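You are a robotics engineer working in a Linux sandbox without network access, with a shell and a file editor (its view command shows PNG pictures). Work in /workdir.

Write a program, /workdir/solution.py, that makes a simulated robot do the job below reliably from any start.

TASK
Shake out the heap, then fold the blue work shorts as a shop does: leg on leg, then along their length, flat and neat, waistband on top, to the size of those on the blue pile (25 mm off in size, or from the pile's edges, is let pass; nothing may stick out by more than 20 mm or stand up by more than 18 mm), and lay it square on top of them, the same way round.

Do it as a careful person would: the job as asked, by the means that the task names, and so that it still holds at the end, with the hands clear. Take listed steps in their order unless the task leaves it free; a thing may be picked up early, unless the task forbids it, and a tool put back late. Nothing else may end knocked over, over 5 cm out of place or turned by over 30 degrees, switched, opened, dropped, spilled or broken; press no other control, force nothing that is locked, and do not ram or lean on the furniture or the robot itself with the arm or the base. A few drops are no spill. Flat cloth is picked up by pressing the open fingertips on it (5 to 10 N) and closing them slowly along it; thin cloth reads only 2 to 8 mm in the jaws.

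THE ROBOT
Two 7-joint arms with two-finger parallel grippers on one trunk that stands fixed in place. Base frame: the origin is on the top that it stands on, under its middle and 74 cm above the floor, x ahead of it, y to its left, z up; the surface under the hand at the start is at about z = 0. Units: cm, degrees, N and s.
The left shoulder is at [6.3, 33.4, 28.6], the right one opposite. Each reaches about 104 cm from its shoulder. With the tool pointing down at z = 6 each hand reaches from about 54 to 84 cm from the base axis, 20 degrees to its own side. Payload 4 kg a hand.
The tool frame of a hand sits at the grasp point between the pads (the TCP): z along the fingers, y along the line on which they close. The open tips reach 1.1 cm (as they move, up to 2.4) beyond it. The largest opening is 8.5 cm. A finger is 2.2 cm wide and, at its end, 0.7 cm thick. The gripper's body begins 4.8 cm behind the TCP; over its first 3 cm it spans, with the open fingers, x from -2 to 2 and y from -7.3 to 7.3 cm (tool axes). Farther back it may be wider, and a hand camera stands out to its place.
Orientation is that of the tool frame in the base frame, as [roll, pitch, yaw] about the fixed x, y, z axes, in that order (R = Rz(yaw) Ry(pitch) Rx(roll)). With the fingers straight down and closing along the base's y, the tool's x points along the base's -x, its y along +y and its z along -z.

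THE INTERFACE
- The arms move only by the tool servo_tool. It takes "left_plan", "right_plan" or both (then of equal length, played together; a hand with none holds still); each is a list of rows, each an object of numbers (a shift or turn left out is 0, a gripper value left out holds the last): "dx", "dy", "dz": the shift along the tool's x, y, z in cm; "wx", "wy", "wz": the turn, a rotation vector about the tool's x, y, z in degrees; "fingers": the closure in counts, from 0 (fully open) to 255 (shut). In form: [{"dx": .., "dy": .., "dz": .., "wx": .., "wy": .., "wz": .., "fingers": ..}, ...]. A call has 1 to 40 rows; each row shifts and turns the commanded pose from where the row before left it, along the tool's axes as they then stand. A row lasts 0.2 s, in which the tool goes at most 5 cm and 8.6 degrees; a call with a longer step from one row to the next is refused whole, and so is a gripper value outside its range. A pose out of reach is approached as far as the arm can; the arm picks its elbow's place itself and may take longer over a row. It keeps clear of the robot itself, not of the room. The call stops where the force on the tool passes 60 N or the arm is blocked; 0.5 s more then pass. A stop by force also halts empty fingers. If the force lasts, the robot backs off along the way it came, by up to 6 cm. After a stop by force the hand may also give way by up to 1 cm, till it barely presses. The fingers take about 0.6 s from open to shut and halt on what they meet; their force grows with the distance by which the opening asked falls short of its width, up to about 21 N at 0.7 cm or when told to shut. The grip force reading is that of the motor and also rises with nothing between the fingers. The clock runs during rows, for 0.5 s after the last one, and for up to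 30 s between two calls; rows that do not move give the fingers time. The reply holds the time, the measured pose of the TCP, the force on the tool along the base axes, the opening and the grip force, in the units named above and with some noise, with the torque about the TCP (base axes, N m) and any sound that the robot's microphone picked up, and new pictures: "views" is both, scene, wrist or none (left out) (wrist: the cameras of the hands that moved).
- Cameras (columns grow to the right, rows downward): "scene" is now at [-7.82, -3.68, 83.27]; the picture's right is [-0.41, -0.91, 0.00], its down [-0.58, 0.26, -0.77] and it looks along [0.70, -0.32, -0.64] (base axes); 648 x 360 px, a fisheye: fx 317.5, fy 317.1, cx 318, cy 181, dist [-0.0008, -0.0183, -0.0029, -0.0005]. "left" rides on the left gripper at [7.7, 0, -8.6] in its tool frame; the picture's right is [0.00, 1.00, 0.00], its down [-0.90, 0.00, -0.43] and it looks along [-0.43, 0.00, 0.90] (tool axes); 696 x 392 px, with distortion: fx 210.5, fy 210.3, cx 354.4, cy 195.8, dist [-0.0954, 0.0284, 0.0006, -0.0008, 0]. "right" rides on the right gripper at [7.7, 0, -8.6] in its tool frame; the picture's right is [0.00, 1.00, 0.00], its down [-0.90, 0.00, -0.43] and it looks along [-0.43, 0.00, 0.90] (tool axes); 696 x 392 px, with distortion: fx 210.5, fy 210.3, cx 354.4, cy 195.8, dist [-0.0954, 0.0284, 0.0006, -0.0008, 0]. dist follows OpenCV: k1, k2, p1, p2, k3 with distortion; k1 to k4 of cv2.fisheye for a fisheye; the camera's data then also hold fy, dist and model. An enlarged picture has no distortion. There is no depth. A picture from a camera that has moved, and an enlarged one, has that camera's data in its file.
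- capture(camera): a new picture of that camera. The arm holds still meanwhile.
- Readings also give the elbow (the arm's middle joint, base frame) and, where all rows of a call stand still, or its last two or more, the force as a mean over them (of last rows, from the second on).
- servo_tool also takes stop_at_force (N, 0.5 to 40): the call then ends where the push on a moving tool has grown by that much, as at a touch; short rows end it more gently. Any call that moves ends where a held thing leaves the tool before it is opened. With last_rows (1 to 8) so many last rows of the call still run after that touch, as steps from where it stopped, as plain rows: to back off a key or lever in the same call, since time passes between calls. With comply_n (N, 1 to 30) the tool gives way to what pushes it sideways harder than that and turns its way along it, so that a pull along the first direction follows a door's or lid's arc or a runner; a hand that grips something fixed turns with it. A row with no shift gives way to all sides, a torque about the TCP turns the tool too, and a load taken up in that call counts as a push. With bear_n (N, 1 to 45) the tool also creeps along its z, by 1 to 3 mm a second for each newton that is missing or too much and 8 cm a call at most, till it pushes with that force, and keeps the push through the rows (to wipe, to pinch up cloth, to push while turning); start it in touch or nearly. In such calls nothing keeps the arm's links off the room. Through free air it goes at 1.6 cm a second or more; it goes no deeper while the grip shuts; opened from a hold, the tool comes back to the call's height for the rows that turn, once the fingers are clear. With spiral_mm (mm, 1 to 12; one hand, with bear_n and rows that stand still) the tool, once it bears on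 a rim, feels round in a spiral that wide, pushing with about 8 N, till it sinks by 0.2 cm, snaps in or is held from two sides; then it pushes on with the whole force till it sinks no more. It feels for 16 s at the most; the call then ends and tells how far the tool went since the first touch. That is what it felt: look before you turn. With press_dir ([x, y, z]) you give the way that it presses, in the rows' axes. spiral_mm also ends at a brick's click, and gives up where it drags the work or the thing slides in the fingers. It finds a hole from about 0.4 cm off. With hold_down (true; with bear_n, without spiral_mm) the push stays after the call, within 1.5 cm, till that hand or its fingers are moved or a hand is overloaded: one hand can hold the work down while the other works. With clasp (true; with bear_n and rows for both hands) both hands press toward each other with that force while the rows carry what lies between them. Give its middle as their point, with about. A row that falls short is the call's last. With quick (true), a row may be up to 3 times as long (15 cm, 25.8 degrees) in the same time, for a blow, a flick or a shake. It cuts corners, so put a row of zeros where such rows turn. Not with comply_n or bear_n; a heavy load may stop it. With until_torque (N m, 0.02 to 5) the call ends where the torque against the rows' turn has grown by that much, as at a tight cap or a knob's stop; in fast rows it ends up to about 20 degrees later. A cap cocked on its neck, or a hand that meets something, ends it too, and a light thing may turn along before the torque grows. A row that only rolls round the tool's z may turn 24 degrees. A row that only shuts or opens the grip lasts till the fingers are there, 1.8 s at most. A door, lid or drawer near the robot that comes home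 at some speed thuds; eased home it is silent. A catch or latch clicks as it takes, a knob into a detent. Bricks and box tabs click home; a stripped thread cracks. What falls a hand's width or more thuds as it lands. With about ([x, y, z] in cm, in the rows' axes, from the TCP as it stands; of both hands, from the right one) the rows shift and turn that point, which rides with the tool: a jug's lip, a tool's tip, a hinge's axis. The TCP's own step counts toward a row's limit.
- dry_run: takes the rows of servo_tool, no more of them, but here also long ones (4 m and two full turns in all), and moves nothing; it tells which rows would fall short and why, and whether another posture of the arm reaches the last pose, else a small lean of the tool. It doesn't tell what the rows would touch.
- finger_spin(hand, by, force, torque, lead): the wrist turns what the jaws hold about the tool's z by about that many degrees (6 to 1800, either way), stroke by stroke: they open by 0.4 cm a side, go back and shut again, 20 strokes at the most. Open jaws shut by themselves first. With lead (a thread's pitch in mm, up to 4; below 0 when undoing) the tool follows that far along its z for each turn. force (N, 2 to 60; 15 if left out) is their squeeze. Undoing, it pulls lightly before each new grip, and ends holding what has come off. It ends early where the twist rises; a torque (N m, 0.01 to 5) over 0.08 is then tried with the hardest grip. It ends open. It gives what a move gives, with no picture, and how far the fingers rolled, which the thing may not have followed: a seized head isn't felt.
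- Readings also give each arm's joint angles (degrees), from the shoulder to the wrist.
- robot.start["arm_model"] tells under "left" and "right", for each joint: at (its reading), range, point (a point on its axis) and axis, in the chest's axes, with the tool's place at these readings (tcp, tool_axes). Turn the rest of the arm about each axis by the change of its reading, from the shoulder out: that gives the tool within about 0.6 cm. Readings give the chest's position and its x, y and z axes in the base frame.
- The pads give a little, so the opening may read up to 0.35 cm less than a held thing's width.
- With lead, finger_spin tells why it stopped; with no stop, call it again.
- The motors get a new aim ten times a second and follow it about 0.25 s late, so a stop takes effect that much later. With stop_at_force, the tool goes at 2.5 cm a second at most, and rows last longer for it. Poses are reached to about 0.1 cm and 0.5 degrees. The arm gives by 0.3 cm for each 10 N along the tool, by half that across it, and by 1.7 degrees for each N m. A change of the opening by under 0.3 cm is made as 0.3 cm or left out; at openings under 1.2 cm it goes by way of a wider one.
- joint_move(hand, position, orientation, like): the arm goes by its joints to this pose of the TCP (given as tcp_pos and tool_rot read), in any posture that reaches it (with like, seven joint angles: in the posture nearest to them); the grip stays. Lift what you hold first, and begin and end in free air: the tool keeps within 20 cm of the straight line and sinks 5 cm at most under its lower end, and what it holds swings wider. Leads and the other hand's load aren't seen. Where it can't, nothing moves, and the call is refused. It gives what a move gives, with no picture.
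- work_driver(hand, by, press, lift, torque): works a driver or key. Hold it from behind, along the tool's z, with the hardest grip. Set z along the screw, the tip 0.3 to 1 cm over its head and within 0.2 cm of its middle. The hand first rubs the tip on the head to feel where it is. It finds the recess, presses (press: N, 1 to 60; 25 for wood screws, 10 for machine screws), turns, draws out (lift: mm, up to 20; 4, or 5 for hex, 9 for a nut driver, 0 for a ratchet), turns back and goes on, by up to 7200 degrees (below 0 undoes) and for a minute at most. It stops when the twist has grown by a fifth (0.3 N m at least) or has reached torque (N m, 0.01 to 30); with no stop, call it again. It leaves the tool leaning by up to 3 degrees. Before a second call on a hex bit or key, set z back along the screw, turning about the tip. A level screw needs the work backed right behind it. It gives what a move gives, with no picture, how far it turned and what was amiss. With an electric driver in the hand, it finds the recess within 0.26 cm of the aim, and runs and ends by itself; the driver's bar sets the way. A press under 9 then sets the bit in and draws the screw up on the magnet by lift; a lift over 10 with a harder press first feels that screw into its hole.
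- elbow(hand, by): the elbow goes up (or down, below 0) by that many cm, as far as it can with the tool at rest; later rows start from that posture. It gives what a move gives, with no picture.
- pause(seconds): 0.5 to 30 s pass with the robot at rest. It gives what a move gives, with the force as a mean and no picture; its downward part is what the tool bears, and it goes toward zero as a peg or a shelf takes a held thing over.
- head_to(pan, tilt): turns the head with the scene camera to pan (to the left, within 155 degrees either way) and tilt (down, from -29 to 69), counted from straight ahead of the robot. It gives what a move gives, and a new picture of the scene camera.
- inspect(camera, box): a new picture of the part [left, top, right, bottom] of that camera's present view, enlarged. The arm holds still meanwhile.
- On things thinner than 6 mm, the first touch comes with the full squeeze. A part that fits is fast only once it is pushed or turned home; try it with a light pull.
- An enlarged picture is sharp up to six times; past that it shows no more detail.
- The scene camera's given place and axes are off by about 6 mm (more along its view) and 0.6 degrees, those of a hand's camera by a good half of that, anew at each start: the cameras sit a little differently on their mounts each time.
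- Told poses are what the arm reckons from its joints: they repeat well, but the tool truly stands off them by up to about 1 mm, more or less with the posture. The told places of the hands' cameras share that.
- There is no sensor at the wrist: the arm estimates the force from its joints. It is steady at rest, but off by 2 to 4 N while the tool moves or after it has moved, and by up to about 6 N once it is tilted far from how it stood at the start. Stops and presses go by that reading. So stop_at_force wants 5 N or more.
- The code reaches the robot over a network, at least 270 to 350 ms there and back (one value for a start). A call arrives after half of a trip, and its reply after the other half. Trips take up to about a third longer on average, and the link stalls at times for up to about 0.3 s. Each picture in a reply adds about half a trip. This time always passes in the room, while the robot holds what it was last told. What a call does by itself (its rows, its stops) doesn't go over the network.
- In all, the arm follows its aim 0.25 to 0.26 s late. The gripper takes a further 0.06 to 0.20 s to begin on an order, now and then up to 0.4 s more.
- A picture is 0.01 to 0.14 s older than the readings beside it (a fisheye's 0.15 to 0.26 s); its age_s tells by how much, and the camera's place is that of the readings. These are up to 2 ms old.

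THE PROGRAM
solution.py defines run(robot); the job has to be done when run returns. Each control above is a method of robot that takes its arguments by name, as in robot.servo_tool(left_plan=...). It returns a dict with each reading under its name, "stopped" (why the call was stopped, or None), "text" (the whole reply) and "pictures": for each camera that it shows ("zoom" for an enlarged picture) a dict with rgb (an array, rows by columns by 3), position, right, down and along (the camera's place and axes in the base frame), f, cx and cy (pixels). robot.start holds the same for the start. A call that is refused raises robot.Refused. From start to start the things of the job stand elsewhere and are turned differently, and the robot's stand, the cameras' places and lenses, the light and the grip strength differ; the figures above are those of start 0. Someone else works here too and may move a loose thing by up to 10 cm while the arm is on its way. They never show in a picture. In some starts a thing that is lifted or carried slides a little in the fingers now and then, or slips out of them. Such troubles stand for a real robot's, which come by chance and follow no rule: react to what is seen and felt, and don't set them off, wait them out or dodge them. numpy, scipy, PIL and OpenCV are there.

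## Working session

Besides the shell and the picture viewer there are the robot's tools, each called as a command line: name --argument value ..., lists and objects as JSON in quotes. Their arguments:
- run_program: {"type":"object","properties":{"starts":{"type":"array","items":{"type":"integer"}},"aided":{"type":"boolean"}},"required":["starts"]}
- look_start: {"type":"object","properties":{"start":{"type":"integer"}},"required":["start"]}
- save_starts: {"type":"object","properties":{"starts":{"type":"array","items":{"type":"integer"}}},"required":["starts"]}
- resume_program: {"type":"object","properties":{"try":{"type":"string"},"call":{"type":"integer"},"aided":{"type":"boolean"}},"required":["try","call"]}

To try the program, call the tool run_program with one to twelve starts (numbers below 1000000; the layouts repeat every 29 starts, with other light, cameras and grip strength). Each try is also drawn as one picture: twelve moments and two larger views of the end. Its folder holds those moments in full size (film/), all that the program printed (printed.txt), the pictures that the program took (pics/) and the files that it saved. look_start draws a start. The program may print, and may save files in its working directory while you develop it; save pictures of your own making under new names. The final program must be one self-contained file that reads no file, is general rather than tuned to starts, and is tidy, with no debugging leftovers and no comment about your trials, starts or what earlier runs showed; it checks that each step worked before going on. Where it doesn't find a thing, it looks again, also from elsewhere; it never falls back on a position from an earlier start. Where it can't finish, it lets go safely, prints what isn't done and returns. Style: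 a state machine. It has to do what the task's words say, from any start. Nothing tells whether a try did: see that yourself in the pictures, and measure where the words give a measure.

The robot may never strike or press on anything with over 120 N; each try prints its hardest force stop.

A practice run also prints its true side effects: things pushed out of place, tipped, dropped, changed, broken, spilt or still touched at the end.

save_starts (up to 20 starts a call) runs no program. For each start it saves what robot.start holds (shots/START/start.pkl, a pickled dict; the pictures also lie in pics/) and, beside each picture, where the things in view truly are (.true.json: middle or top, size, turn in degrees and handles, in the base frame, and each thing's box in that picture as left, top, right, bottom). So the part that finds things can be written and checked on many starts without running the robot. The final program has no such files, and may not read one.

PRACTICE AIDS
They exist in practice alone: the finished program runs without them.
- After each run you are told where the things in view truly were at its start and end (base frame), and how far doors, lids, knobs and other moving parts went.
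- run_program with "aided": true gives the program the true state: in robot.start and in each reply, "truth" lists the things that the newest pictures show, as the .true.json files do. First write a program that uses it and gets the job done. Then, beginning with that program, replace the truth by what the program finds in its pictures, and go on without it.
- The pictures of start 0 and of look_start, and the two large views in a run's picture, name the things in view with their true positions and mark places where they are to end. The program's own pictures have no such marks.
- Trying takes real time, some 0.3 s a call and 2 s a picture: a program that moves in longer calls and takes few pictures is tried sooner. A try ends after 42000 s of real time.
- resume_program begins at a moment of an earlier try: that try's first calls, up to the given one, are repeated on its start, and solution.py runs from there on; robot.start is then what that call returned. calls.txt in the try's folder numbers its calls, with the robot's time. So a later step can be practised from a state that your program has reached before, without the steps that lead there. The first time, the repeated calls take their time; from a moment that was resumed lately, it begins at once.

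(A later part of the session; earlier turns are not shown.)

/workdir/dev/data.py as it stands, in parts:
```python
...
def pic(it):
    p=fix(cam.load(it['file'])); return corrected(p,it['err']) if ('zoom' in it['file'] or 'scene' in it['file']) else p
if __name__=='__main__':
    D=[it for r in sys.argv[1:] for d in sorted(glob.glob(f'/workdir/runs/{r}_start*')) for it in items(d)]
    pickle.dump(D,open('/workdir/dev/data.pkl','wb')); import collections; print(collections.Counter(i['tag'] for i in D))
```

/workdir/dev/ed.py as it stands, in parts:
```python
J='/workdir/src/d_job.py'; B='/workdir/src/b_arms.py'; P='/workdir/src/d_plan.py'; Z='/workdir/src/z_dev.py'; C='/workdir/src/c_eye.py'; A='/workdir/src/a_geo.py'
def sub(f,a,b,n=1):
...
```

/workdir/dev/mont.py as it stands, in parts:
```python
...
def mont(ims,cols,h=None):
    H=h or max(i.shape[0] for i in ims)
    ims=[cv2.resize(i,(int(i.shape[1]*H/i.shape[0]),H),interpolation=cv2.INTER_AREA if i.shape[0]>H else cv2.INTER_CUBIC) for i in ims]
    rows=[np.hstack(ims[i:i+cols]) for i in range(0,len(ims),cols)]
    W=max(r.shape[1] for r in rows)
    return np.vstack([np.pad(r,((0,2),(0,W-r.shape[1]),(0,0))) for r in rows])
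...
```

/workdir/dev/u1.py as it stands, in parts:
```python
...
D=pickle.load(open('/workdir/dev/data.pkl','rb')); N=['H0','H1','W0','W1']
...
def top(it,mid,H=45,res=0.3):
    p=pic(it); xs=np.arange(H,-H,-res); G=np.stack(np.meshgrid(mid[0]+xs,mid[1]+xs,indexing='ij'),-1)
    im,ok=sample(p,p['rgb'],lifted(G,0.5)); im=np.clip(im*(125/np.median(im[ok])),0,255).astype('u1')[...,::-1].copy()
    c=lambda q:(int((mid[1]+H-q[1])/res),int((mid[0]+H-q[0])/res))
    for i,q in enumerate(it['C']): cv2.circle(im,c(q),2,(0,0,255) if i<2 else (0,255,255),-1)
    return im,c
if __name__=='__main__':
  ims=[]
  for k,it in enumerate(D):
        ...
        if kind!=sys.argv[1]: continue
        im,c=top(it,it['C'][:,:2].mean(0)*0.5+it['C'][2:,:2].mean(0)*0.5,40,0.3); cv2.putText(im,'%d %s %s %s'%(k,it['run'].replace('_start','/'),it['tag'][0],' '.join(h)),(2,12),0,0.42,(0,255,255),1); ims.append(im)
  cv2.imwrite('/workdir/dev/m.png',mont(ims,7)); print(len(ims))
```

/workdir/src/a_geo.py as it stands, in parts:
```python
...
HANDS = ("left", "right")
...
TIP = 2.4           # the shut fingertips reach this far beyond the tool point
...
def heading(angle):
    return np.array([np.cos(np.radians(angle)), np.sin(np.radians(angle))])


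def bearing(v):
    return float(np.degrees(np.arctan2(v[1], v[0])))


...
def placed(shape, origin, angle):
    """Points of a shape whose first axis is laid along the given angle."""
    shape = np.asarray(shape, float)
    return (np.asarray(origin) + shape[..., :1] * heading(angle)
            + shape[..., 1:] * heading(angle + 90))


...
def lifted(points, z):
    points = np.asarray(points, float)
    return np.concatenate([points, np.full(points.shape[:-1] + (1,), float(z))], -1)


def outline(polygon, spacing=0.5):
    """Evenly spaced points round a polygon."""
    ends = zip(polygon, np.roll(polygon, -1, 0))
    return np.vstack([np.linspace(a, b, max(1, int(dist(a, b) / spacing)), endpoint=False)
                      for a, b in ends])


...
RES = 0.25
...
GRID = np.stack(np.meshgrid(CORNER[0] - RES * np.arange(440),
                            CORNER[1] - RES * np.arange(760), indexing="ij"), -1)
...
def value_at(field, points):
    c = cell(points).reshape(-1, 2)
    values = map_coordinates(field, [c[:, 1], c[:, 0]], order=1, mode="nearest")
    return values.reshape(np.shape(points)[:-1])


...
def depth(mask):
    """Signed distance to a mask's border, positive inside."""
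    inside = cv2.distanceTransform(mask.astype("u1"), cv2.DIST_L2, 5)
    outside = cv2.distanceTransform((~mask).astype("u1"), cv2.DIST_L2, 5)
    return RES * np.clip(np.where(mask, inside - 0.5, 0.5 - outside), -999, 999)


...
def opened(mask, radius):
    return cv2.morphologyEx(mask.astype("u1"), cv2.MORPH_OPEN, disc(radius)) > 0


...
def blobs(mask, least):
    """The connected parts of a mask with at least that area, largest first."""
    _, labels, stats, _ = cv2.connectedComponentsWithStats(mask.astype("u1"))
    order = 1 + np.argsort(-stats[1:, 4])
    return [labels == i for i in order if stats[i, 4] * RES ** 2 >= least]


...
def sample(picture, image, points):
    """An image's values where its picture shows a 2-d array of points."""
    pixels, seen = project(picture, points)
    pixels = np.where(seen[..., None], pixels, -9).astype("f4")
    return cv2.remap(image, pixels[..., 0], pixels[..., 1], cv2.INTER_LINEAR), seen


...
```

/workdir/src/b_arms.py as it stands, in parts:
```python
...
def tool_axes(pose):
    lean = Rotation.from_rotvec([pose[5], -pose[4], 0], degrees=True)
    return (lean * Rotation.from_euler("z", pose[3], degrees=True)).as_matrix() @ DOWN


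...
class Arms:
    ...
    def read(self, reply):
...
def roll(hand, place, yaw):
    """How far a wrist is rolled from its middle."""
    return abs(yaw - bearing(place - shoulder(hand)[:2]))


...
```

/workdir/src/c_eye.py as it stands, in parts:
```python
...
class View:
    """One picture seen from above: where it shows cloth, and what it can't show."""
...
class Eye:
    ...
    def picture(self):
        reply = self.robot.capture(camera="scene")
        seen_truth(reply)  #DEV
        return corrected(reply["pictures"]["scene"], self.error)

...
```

View /workdir/dev/m1.png

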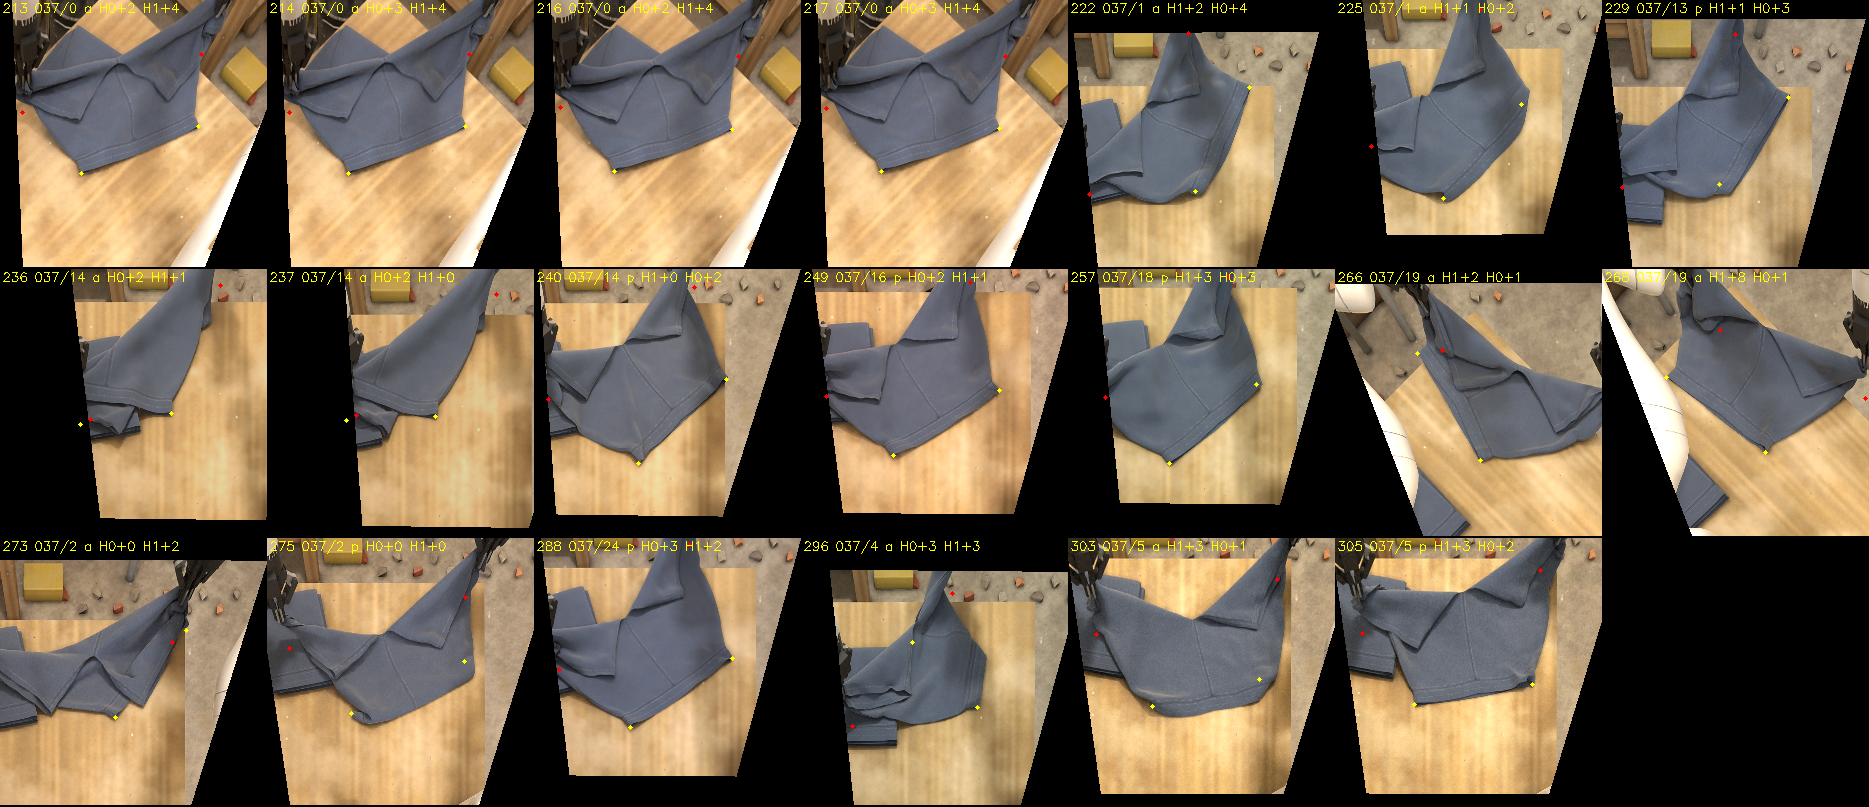

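View /workdir/dev/m.png

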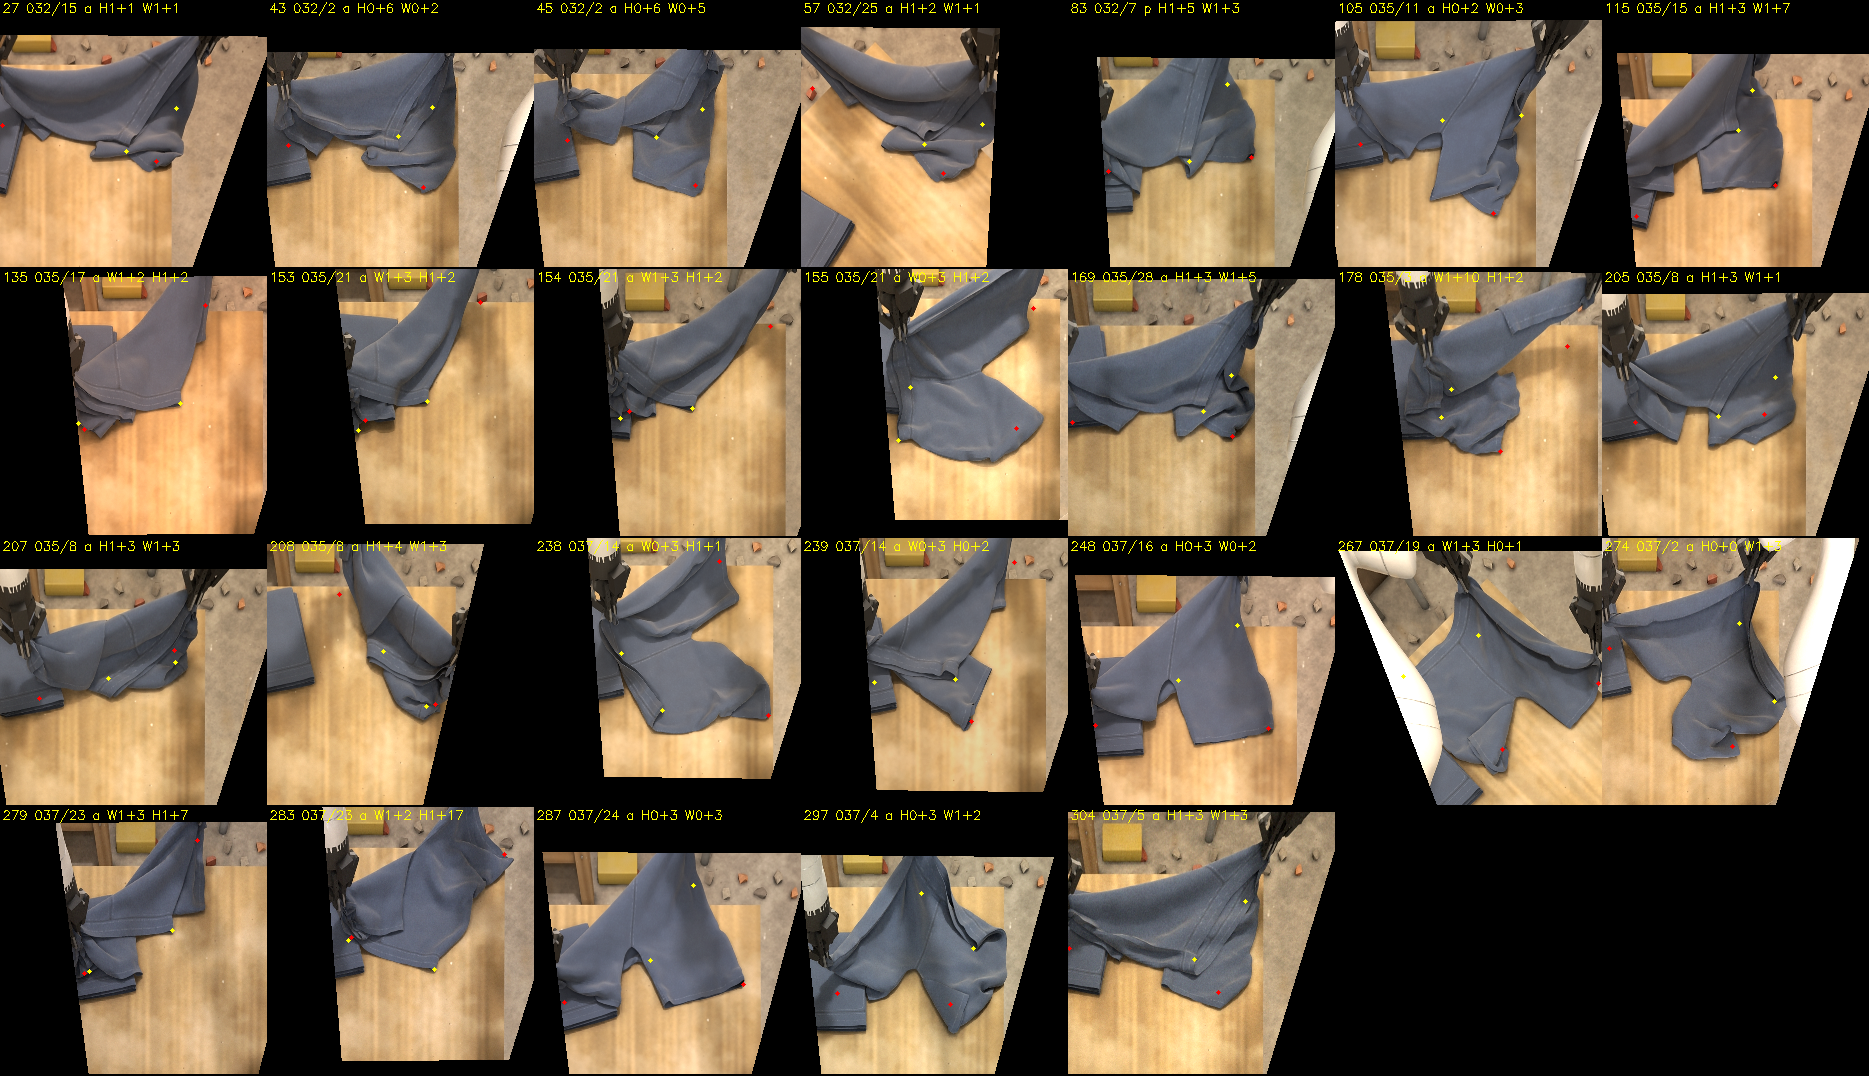

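```bash
cd /workdir; cat > dev/u2.py <<'E'
exec(open('/workdir/dev/u1.py').read().split("if __name__=='__main__':\n  ims")[0])
ims=[]
for k in [213,222,229,240,249,257,268,288,305,28,35,64,71,93,106,116,124,170,193,181]:
    it=D[k]; p=pic(it); a,b=it['C'][2:,:2]; hm=it['C'][:2,:2].mean(0)
    ang=bearing(b-a)+90
    if (hm-a)@heading(ang)<0: ang+=180
    us,vs=np.arange(9,-3,-0.08),np.arange(23,-23,-0.08)
    G=placed(np.stack(np.meshgrid(us,vs,indexing='ij'),-1),(a+b)/2,ang)
    im,ok=sample(p,p['rgb'],lifted(G,0.6)); g=im.astype('f4').mean(-1); m=np.median(g[:60,100:-100]); im=np.clip(128+(g/m-1)*400,0,255).astype('u1'); im=cv2.cvtColor(im,8)
    cv2.putText(im,'%d f%.0f'%(k,p['f']),(2,12),0,0.42,(0,255,255),1); ims.append(im)
cv2.imwrite('/workdir/dev/m.png',mont(ims,3))
E
python3 dev/u2.py
```

```text
(no output)
```

View /workdir/dev/m.png

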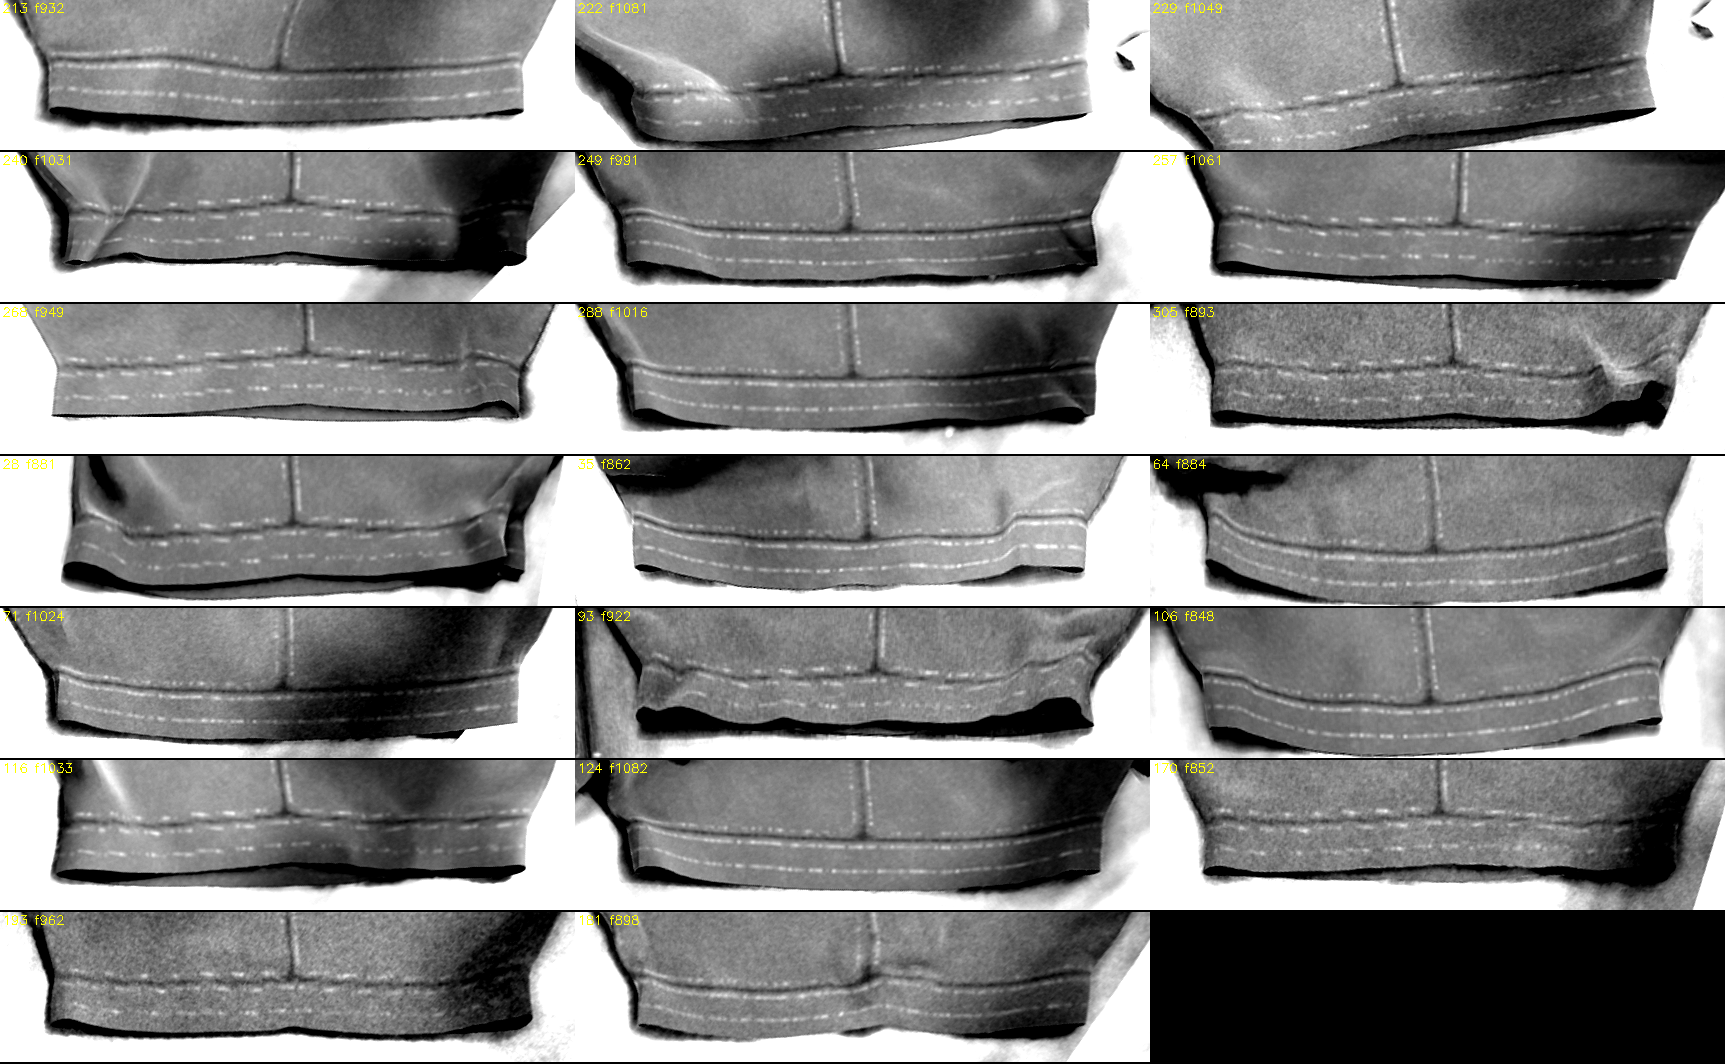

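```bash
cd /workdir; cat > dev/u3.py <<'E'
exec(open('/workdir/dev/u1.py').read().split("if __name__=='__main__':\n  ims")[0])
from scipy.ndimage import gaussian_filter1d, median_filter, label
exec(open('/workdir/src/b_arms.py').read())
def log(*a): pass
exec(open('/workdir/src/c_eye.py').read())
def limbs_of(it):
    rods=[]
    for h in HANDS:
        P=it['poses'][h]; ax=tool_axes(P); tcp=P[:3]-TIP*ax[:,2]; palm=tcp-9*ax[:,2]
        rods+=[(tcp-31*ax[:,2],palm,5.5),(palm,palm+7*ax[:,0],4),(palm,tcp,3)]
    return rods
def border(mask):
    """Evenly spaced points round a mask, and the inward normals there."""
    ring=max(cv2.findContours(mask.astype('u1'),cv2.RETR_EXTERNAL,cv2.CHAIN_APPROX_NONE)[0],key=len)[:,0]
    points=outline(GRID[ring[::4,1],ring[::4,0]],RES)
    return points
def seam_along(picture,rim):
    smooth=gaussian_filter1d(rim,6,axis=0,mode='wrap')
    t=np.roll(smooth,-1,0)-np.roll(smooth,1,0); t/=np.linalg.norm(t,axis=1,keepdims=True)+1e-9
    n=np.stack([-t[:,1],t[:,0]],-1)
    offs=np.arange(2.0,6.6,0.08)
    grey=np.log(picture['rgb'].astype('f4').mean(-1)+10)
    strip,_=sample(picture,grey,lifted(smooth[:,None]+offs[:,None]*n[:,None],0.6))
    s,d=np.meshgrid(np.arange(-10,11)*RES,np.arange(-14,15)*0.08,indexing='ij'); best=-9
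    for slope in np.arange(-0.16,0.17,0.08):
        x=(d-slope*s)/0.15; k=(x*x-1)*np.exp(-x*x/2)*np.exp(-s*s/(2*1.3**2)); k-=k.mean(1,keepdims=True); k/=abs(k).sum()/2
        best=np.maximum(best,cv2.filter2D(strip,-1,k.astype('f4'))[:,(offs>3.2)&(offs<5.4)].max(1))
    return best,n
if __name__=='__main__':
  ims=[]; T=[];Fs=[]
  for k in map(int,sys.argv[1:]):
    it=D[k]; p=pic(it); v=View(p,it['tone'],limbs_of(it),0.5); m=binary_fill_holes(blobs(opened(v.cloth,0.75),25)[0])
    rim=border(m); b,n=seam_along(p,rim)
    assert value_at(depth(m),rim+n).mean()>0
    im,c=top(it,it['C'][:,:2].mean(0)*0.5+it['C'][2:,:2].mean(0)*0.5,36,0.25)
    for q,x in zip(rim,b): cv2.circle(im,c(q),1,(0,0,255) if x>0.06 else (0,160,255) if x>0.035 else (0,255,0) if x>0.02 else (255,0,0),-1)
    cv2.putText(im,str(k),(2,12),0,0.42,(0,255,255),1); ims.append(im)
  cv2.imwrite('/workdir/dev/m.png',mont(ims,6))
E
python3 dev/u3.py 213 222 225 229 240 249 257 266 268 275 296 303 305 93 170 193 140 44 248 287 115 45 238 274 236 155 83 176 206 179
```

```text
(no output)
```

View /workdir/dev/m.png

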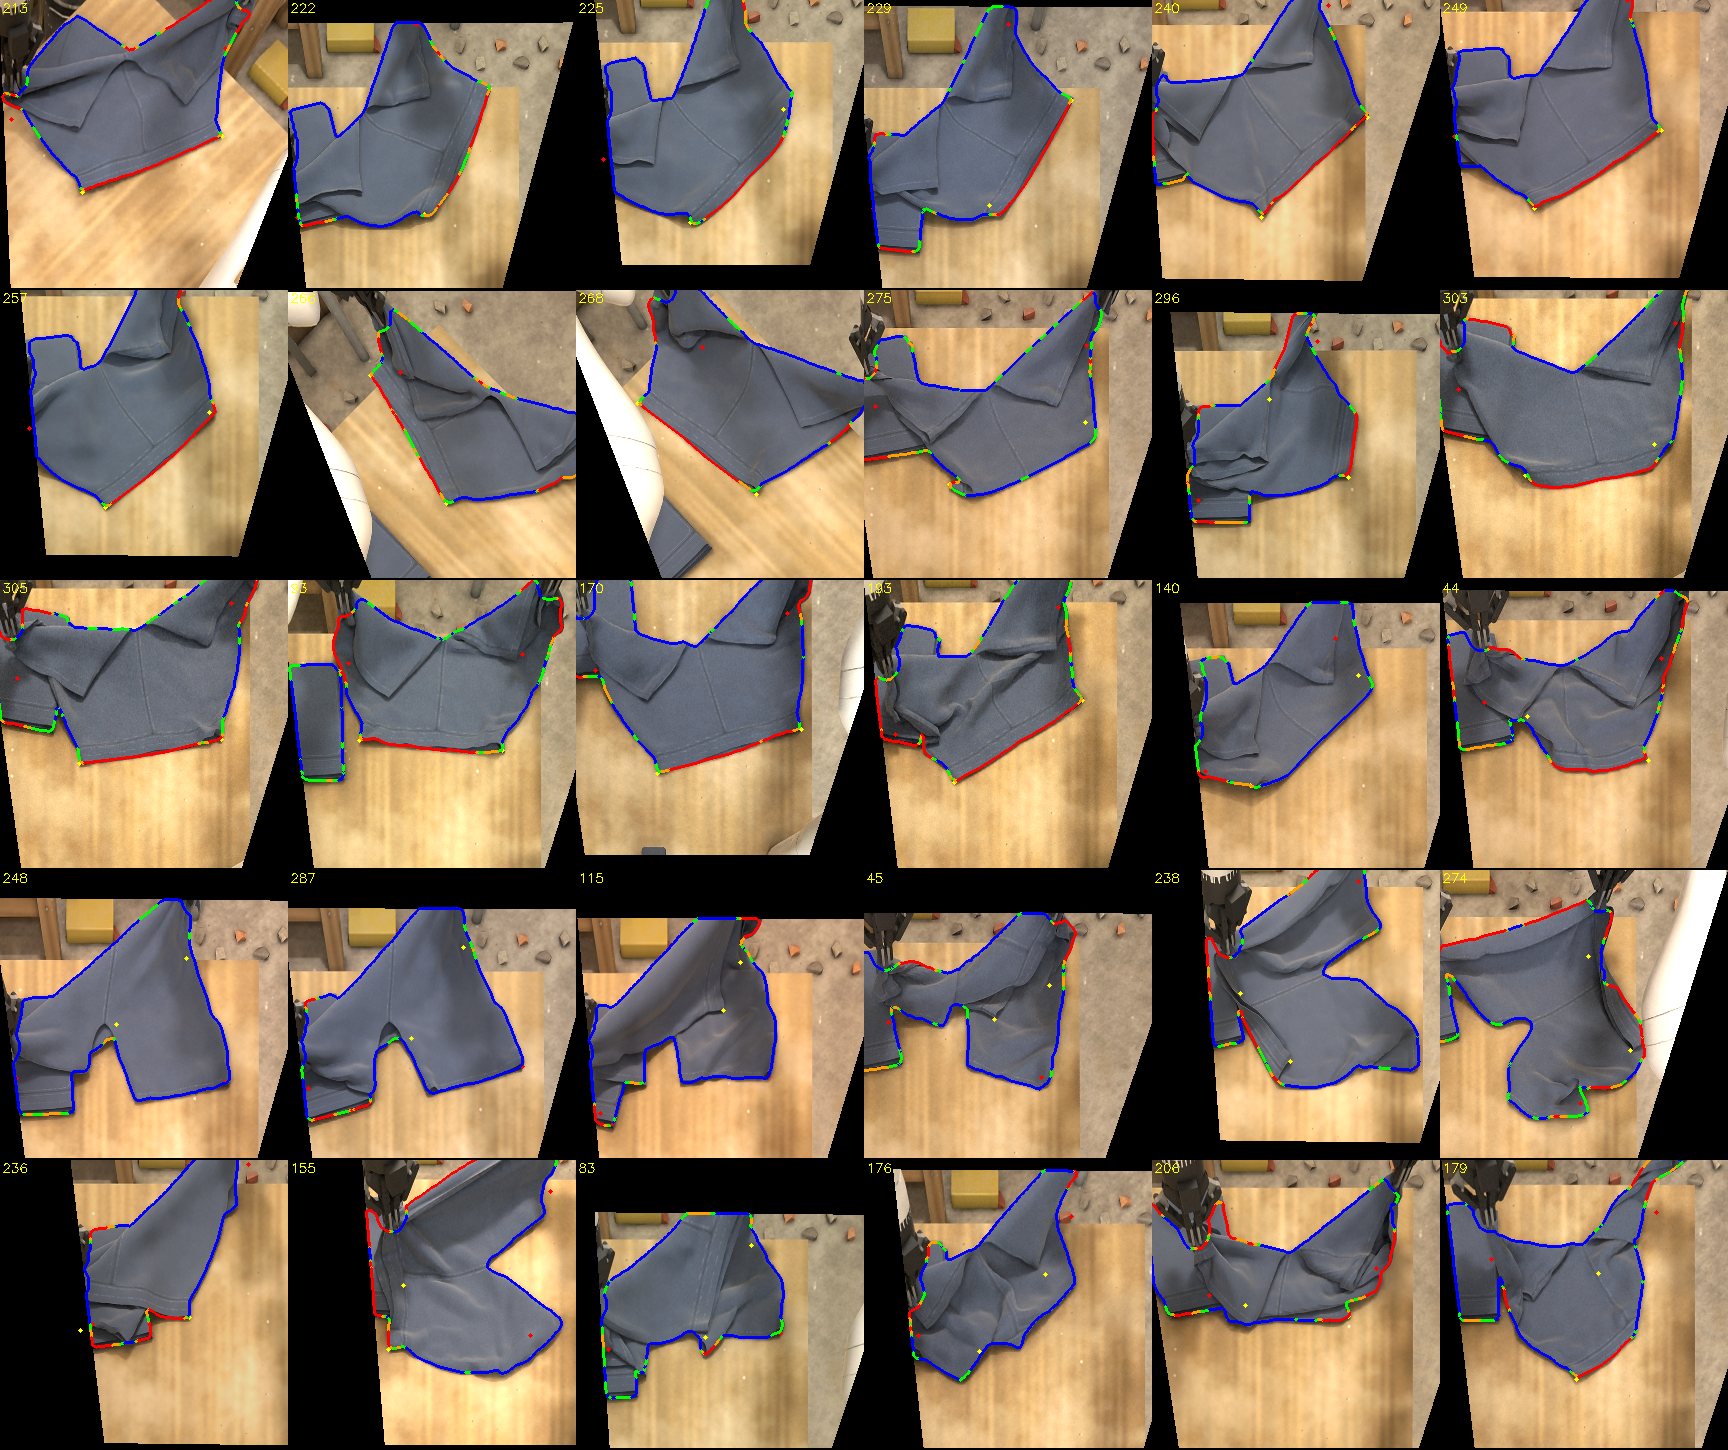

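```bash
cd /workdir; cat > dev/u4.py <<'E'
exec(open('/workdir/dev/u1.py').read().split("if __name__=='__main__':\n  ims")[0])
ims=[]
for k,it in enumerate(D):
    if it['tag'] not in sys.argv[1:]: continue
    p=pic(it); a,b=it['C'][2:,:2]; hm=it['C'][:2,:2].mean(0)
    ang=bearing(b-a)+90
    if (hm-a)@heading(ang)<0: ang+=180
    us,vs=np.arange(52,-4,-0.19),np.arange(34,-34,-0.19)
    G=placed(np.stack(np.meshgrid(us,vs,indexing='ij'),-1),(a+b)/2,ang)
    im,ok=sample(p,p['rgb'],lifted(G,0.6)); im=np.clip(im*(120/np.median(im[180:260,130:230])),0,255).astype('u1')[...,::-1].copy()
    cv2.line(im,(0,int((52-45.7)/.19)),(400,int((52-45.7)/.19)),(0,0,255),1)
    cv2.putText(im,'%d %s %s'%(k,it['run'].replace('_start','/'),it['tag']),(2,12),0,0.42,(0,255,255),1); ims.append(im)
cv2.imwrite('/workdir/dev/m.png',mont(ims,5))
E
python3 dev/u4.py open layNlow layE; grep -n "elbow" -r runs/036_start2/solution.py runs/03[34]*/solution.py | head; grep -h "^gap" runs/037*/log.txt | cut -c1-260
```

```text
runs/036_start2/solution.py:429:            top, elbow = shoulder(hand), np.array(self.reply[hand + "_elbow"], float)
runs/036_start2/solution.py:432:            rods += [(top * [1, 1, 0], top, 6), (top, elbow, 7), (elbow, wrist, 6),
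runs/036_start2/solution.py:525:        """The arms to their rest, elbows up and wrists unwound."""
gap -1.6388346929361908 [[20.8, 3.0, 4.0], [23.8, 1.5, 6.0], [26.8, 1.5, 6.8], [29.8, 1.2, 7.5], [32.8, 1.5, 8.0], [35.8, 1.5, 8.8]] [[38.5, 2.0, 9.8]]
gap -0.6977655307877855 [[25.8, -0.2, 1.5], [28.8, -2.0, 2.8], [31.8, -2.5, 3.0], [34.8, -3.0, 3.5], [37.8, -3.2, 3.2], [40.8, -3.5, 3.5]] [[42.8, -4.0, 3.5]]
gap -1.2102598906417417 [[27.2, -0.5, 0.8], [30.2, -2.2, 2.2], [33.2, -3.0, 2.8], [36.2, -3.8, 3.0], [39.2, -4.5, 3.2]] [[41.2, -6.2, 3.5]]
gap -1.1603605696436388 [[25.0, -1.2, -0.5], [28.0, -3.5, 1.8], [31.0, -4.0, 2.2], [34.0, -4.2, 2.5], [37.0, -4.5, 2.8], [40.0, -5.0, 3.0], [43.0, -5.5, 3.2]] [[43.5, -6.0, 3.5]]
gap -1.3496317501956447 [[24.2, 0.5, 1.2], [27.2, -1.0, 3.0], [30.2, -1.5, 3.2], [33.2, -2.0, 3.2], [36.2, -2.2, 3.2], [39.2, -2.2, 3.2], [42.2, -3.0, 3.2]] [[42.5, -3.0, 4.0]]
gap -1.5836856306330789 [[25.5, -1.0, 0.5], [28.5, -2.5, 2.0], [31.5, -2.8, 2.8], [34.5, -3.0, 3.2], [37.5, -3.2, 3.8], [40.5, -3.8, 3.8]] [[42.2, -3.8, 4.0]]
```

View /workdir/dev/m.png

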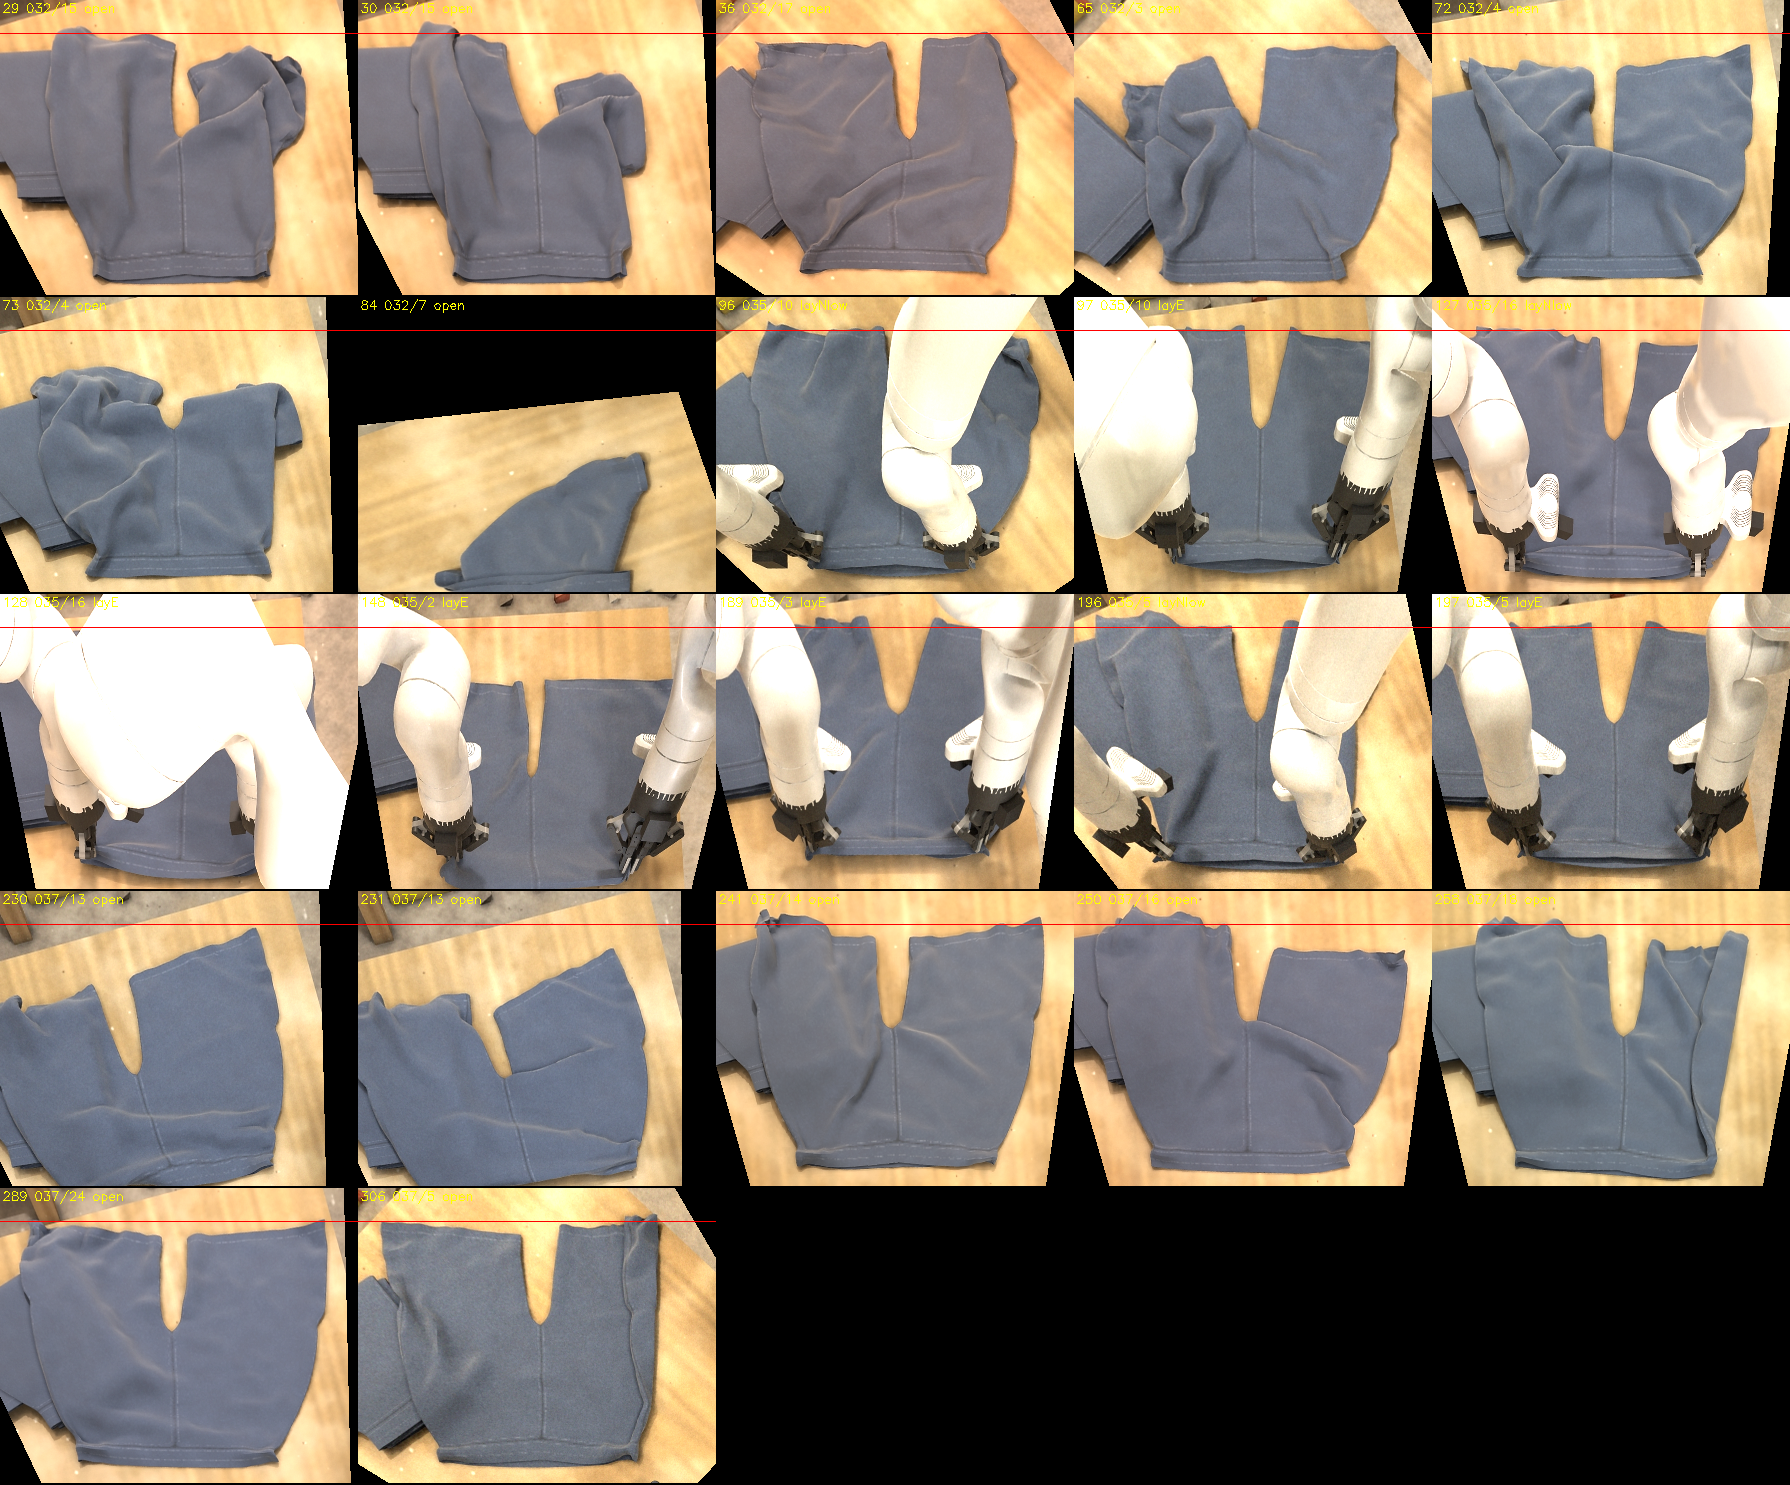

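```bash
cd /workdir; cat > dev/u5.py <<'E'
exec(open('/workdir/dev/u1.py').read().split("if __name__=='__main__':\n  ims")[0])
ims=[]
def crease(p,z,G,res):
    g,ok=sample(p,np.log(p['rgb'].astype('f4').mean(-1)+10),lifted(G,z))
    g=cv2.GaussianBlur(g,(0,0),0.3/res)-cv2.GaussianBlur(g,(0,0),0.9/res)
    return g
for k,it in enumerate(D):
    if it['tag'] not in sys.argv[1:]: continue
    p=pic(it); res=0.125
    if it['tag']=='halved':
        l=[l for l in open('/workdir/runs/'+it['run']+'/log.txt') if l.startswith('halved')][0]; o=np.array(l.split('[')[1].split(']')[0].split(),float); ang=float(l.split(']')[1].split()[0]); z=0.8
        us,vs=np.arange(50,-3,-res),np.arange(33,-4,-res)
    else:
        o,ang=it['pile']; ang-=90; z=4.4; us,vs=np.arange(22,-22,-res),np.arange(21,-21,-res)
    G=placed(np.stack(np.meshgrid(us,vs,indexing='ij'),-1),o,ang)
    im,ok=sample(p,p['rgb'],lifted(G,z)); im=np.clip(im*(120/np.median(im[150:200,130:200])),0,255).astype('u1')[...,::-1].copy()
    cv2.putText(im,'%d %s %s'%(k,it['run'].replace('_start','/'),it['tag']),(2,12),0,0.42,(0,255,255),1)
    g=crease(p,z,G,res); e=cv2.cvtColor(np.clip(128+g*1500,0,255).astype('u1'),8); e[abs(g)>0.04]=(0,160,255); e[g<-0.08]=(0,0,255)
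    ims.append(np.vstack([im,e]))
cv2.imwrite('/workdir/dev/m.png',mont(ims,6))
E
python3 dev/u5.py halved; cp dev/m.png dev/m1.png; python3 dev/u5.py final;  grep -n "\.elbow(" -r runs/*/solution.py | head -5
```

```text
(no output)
```

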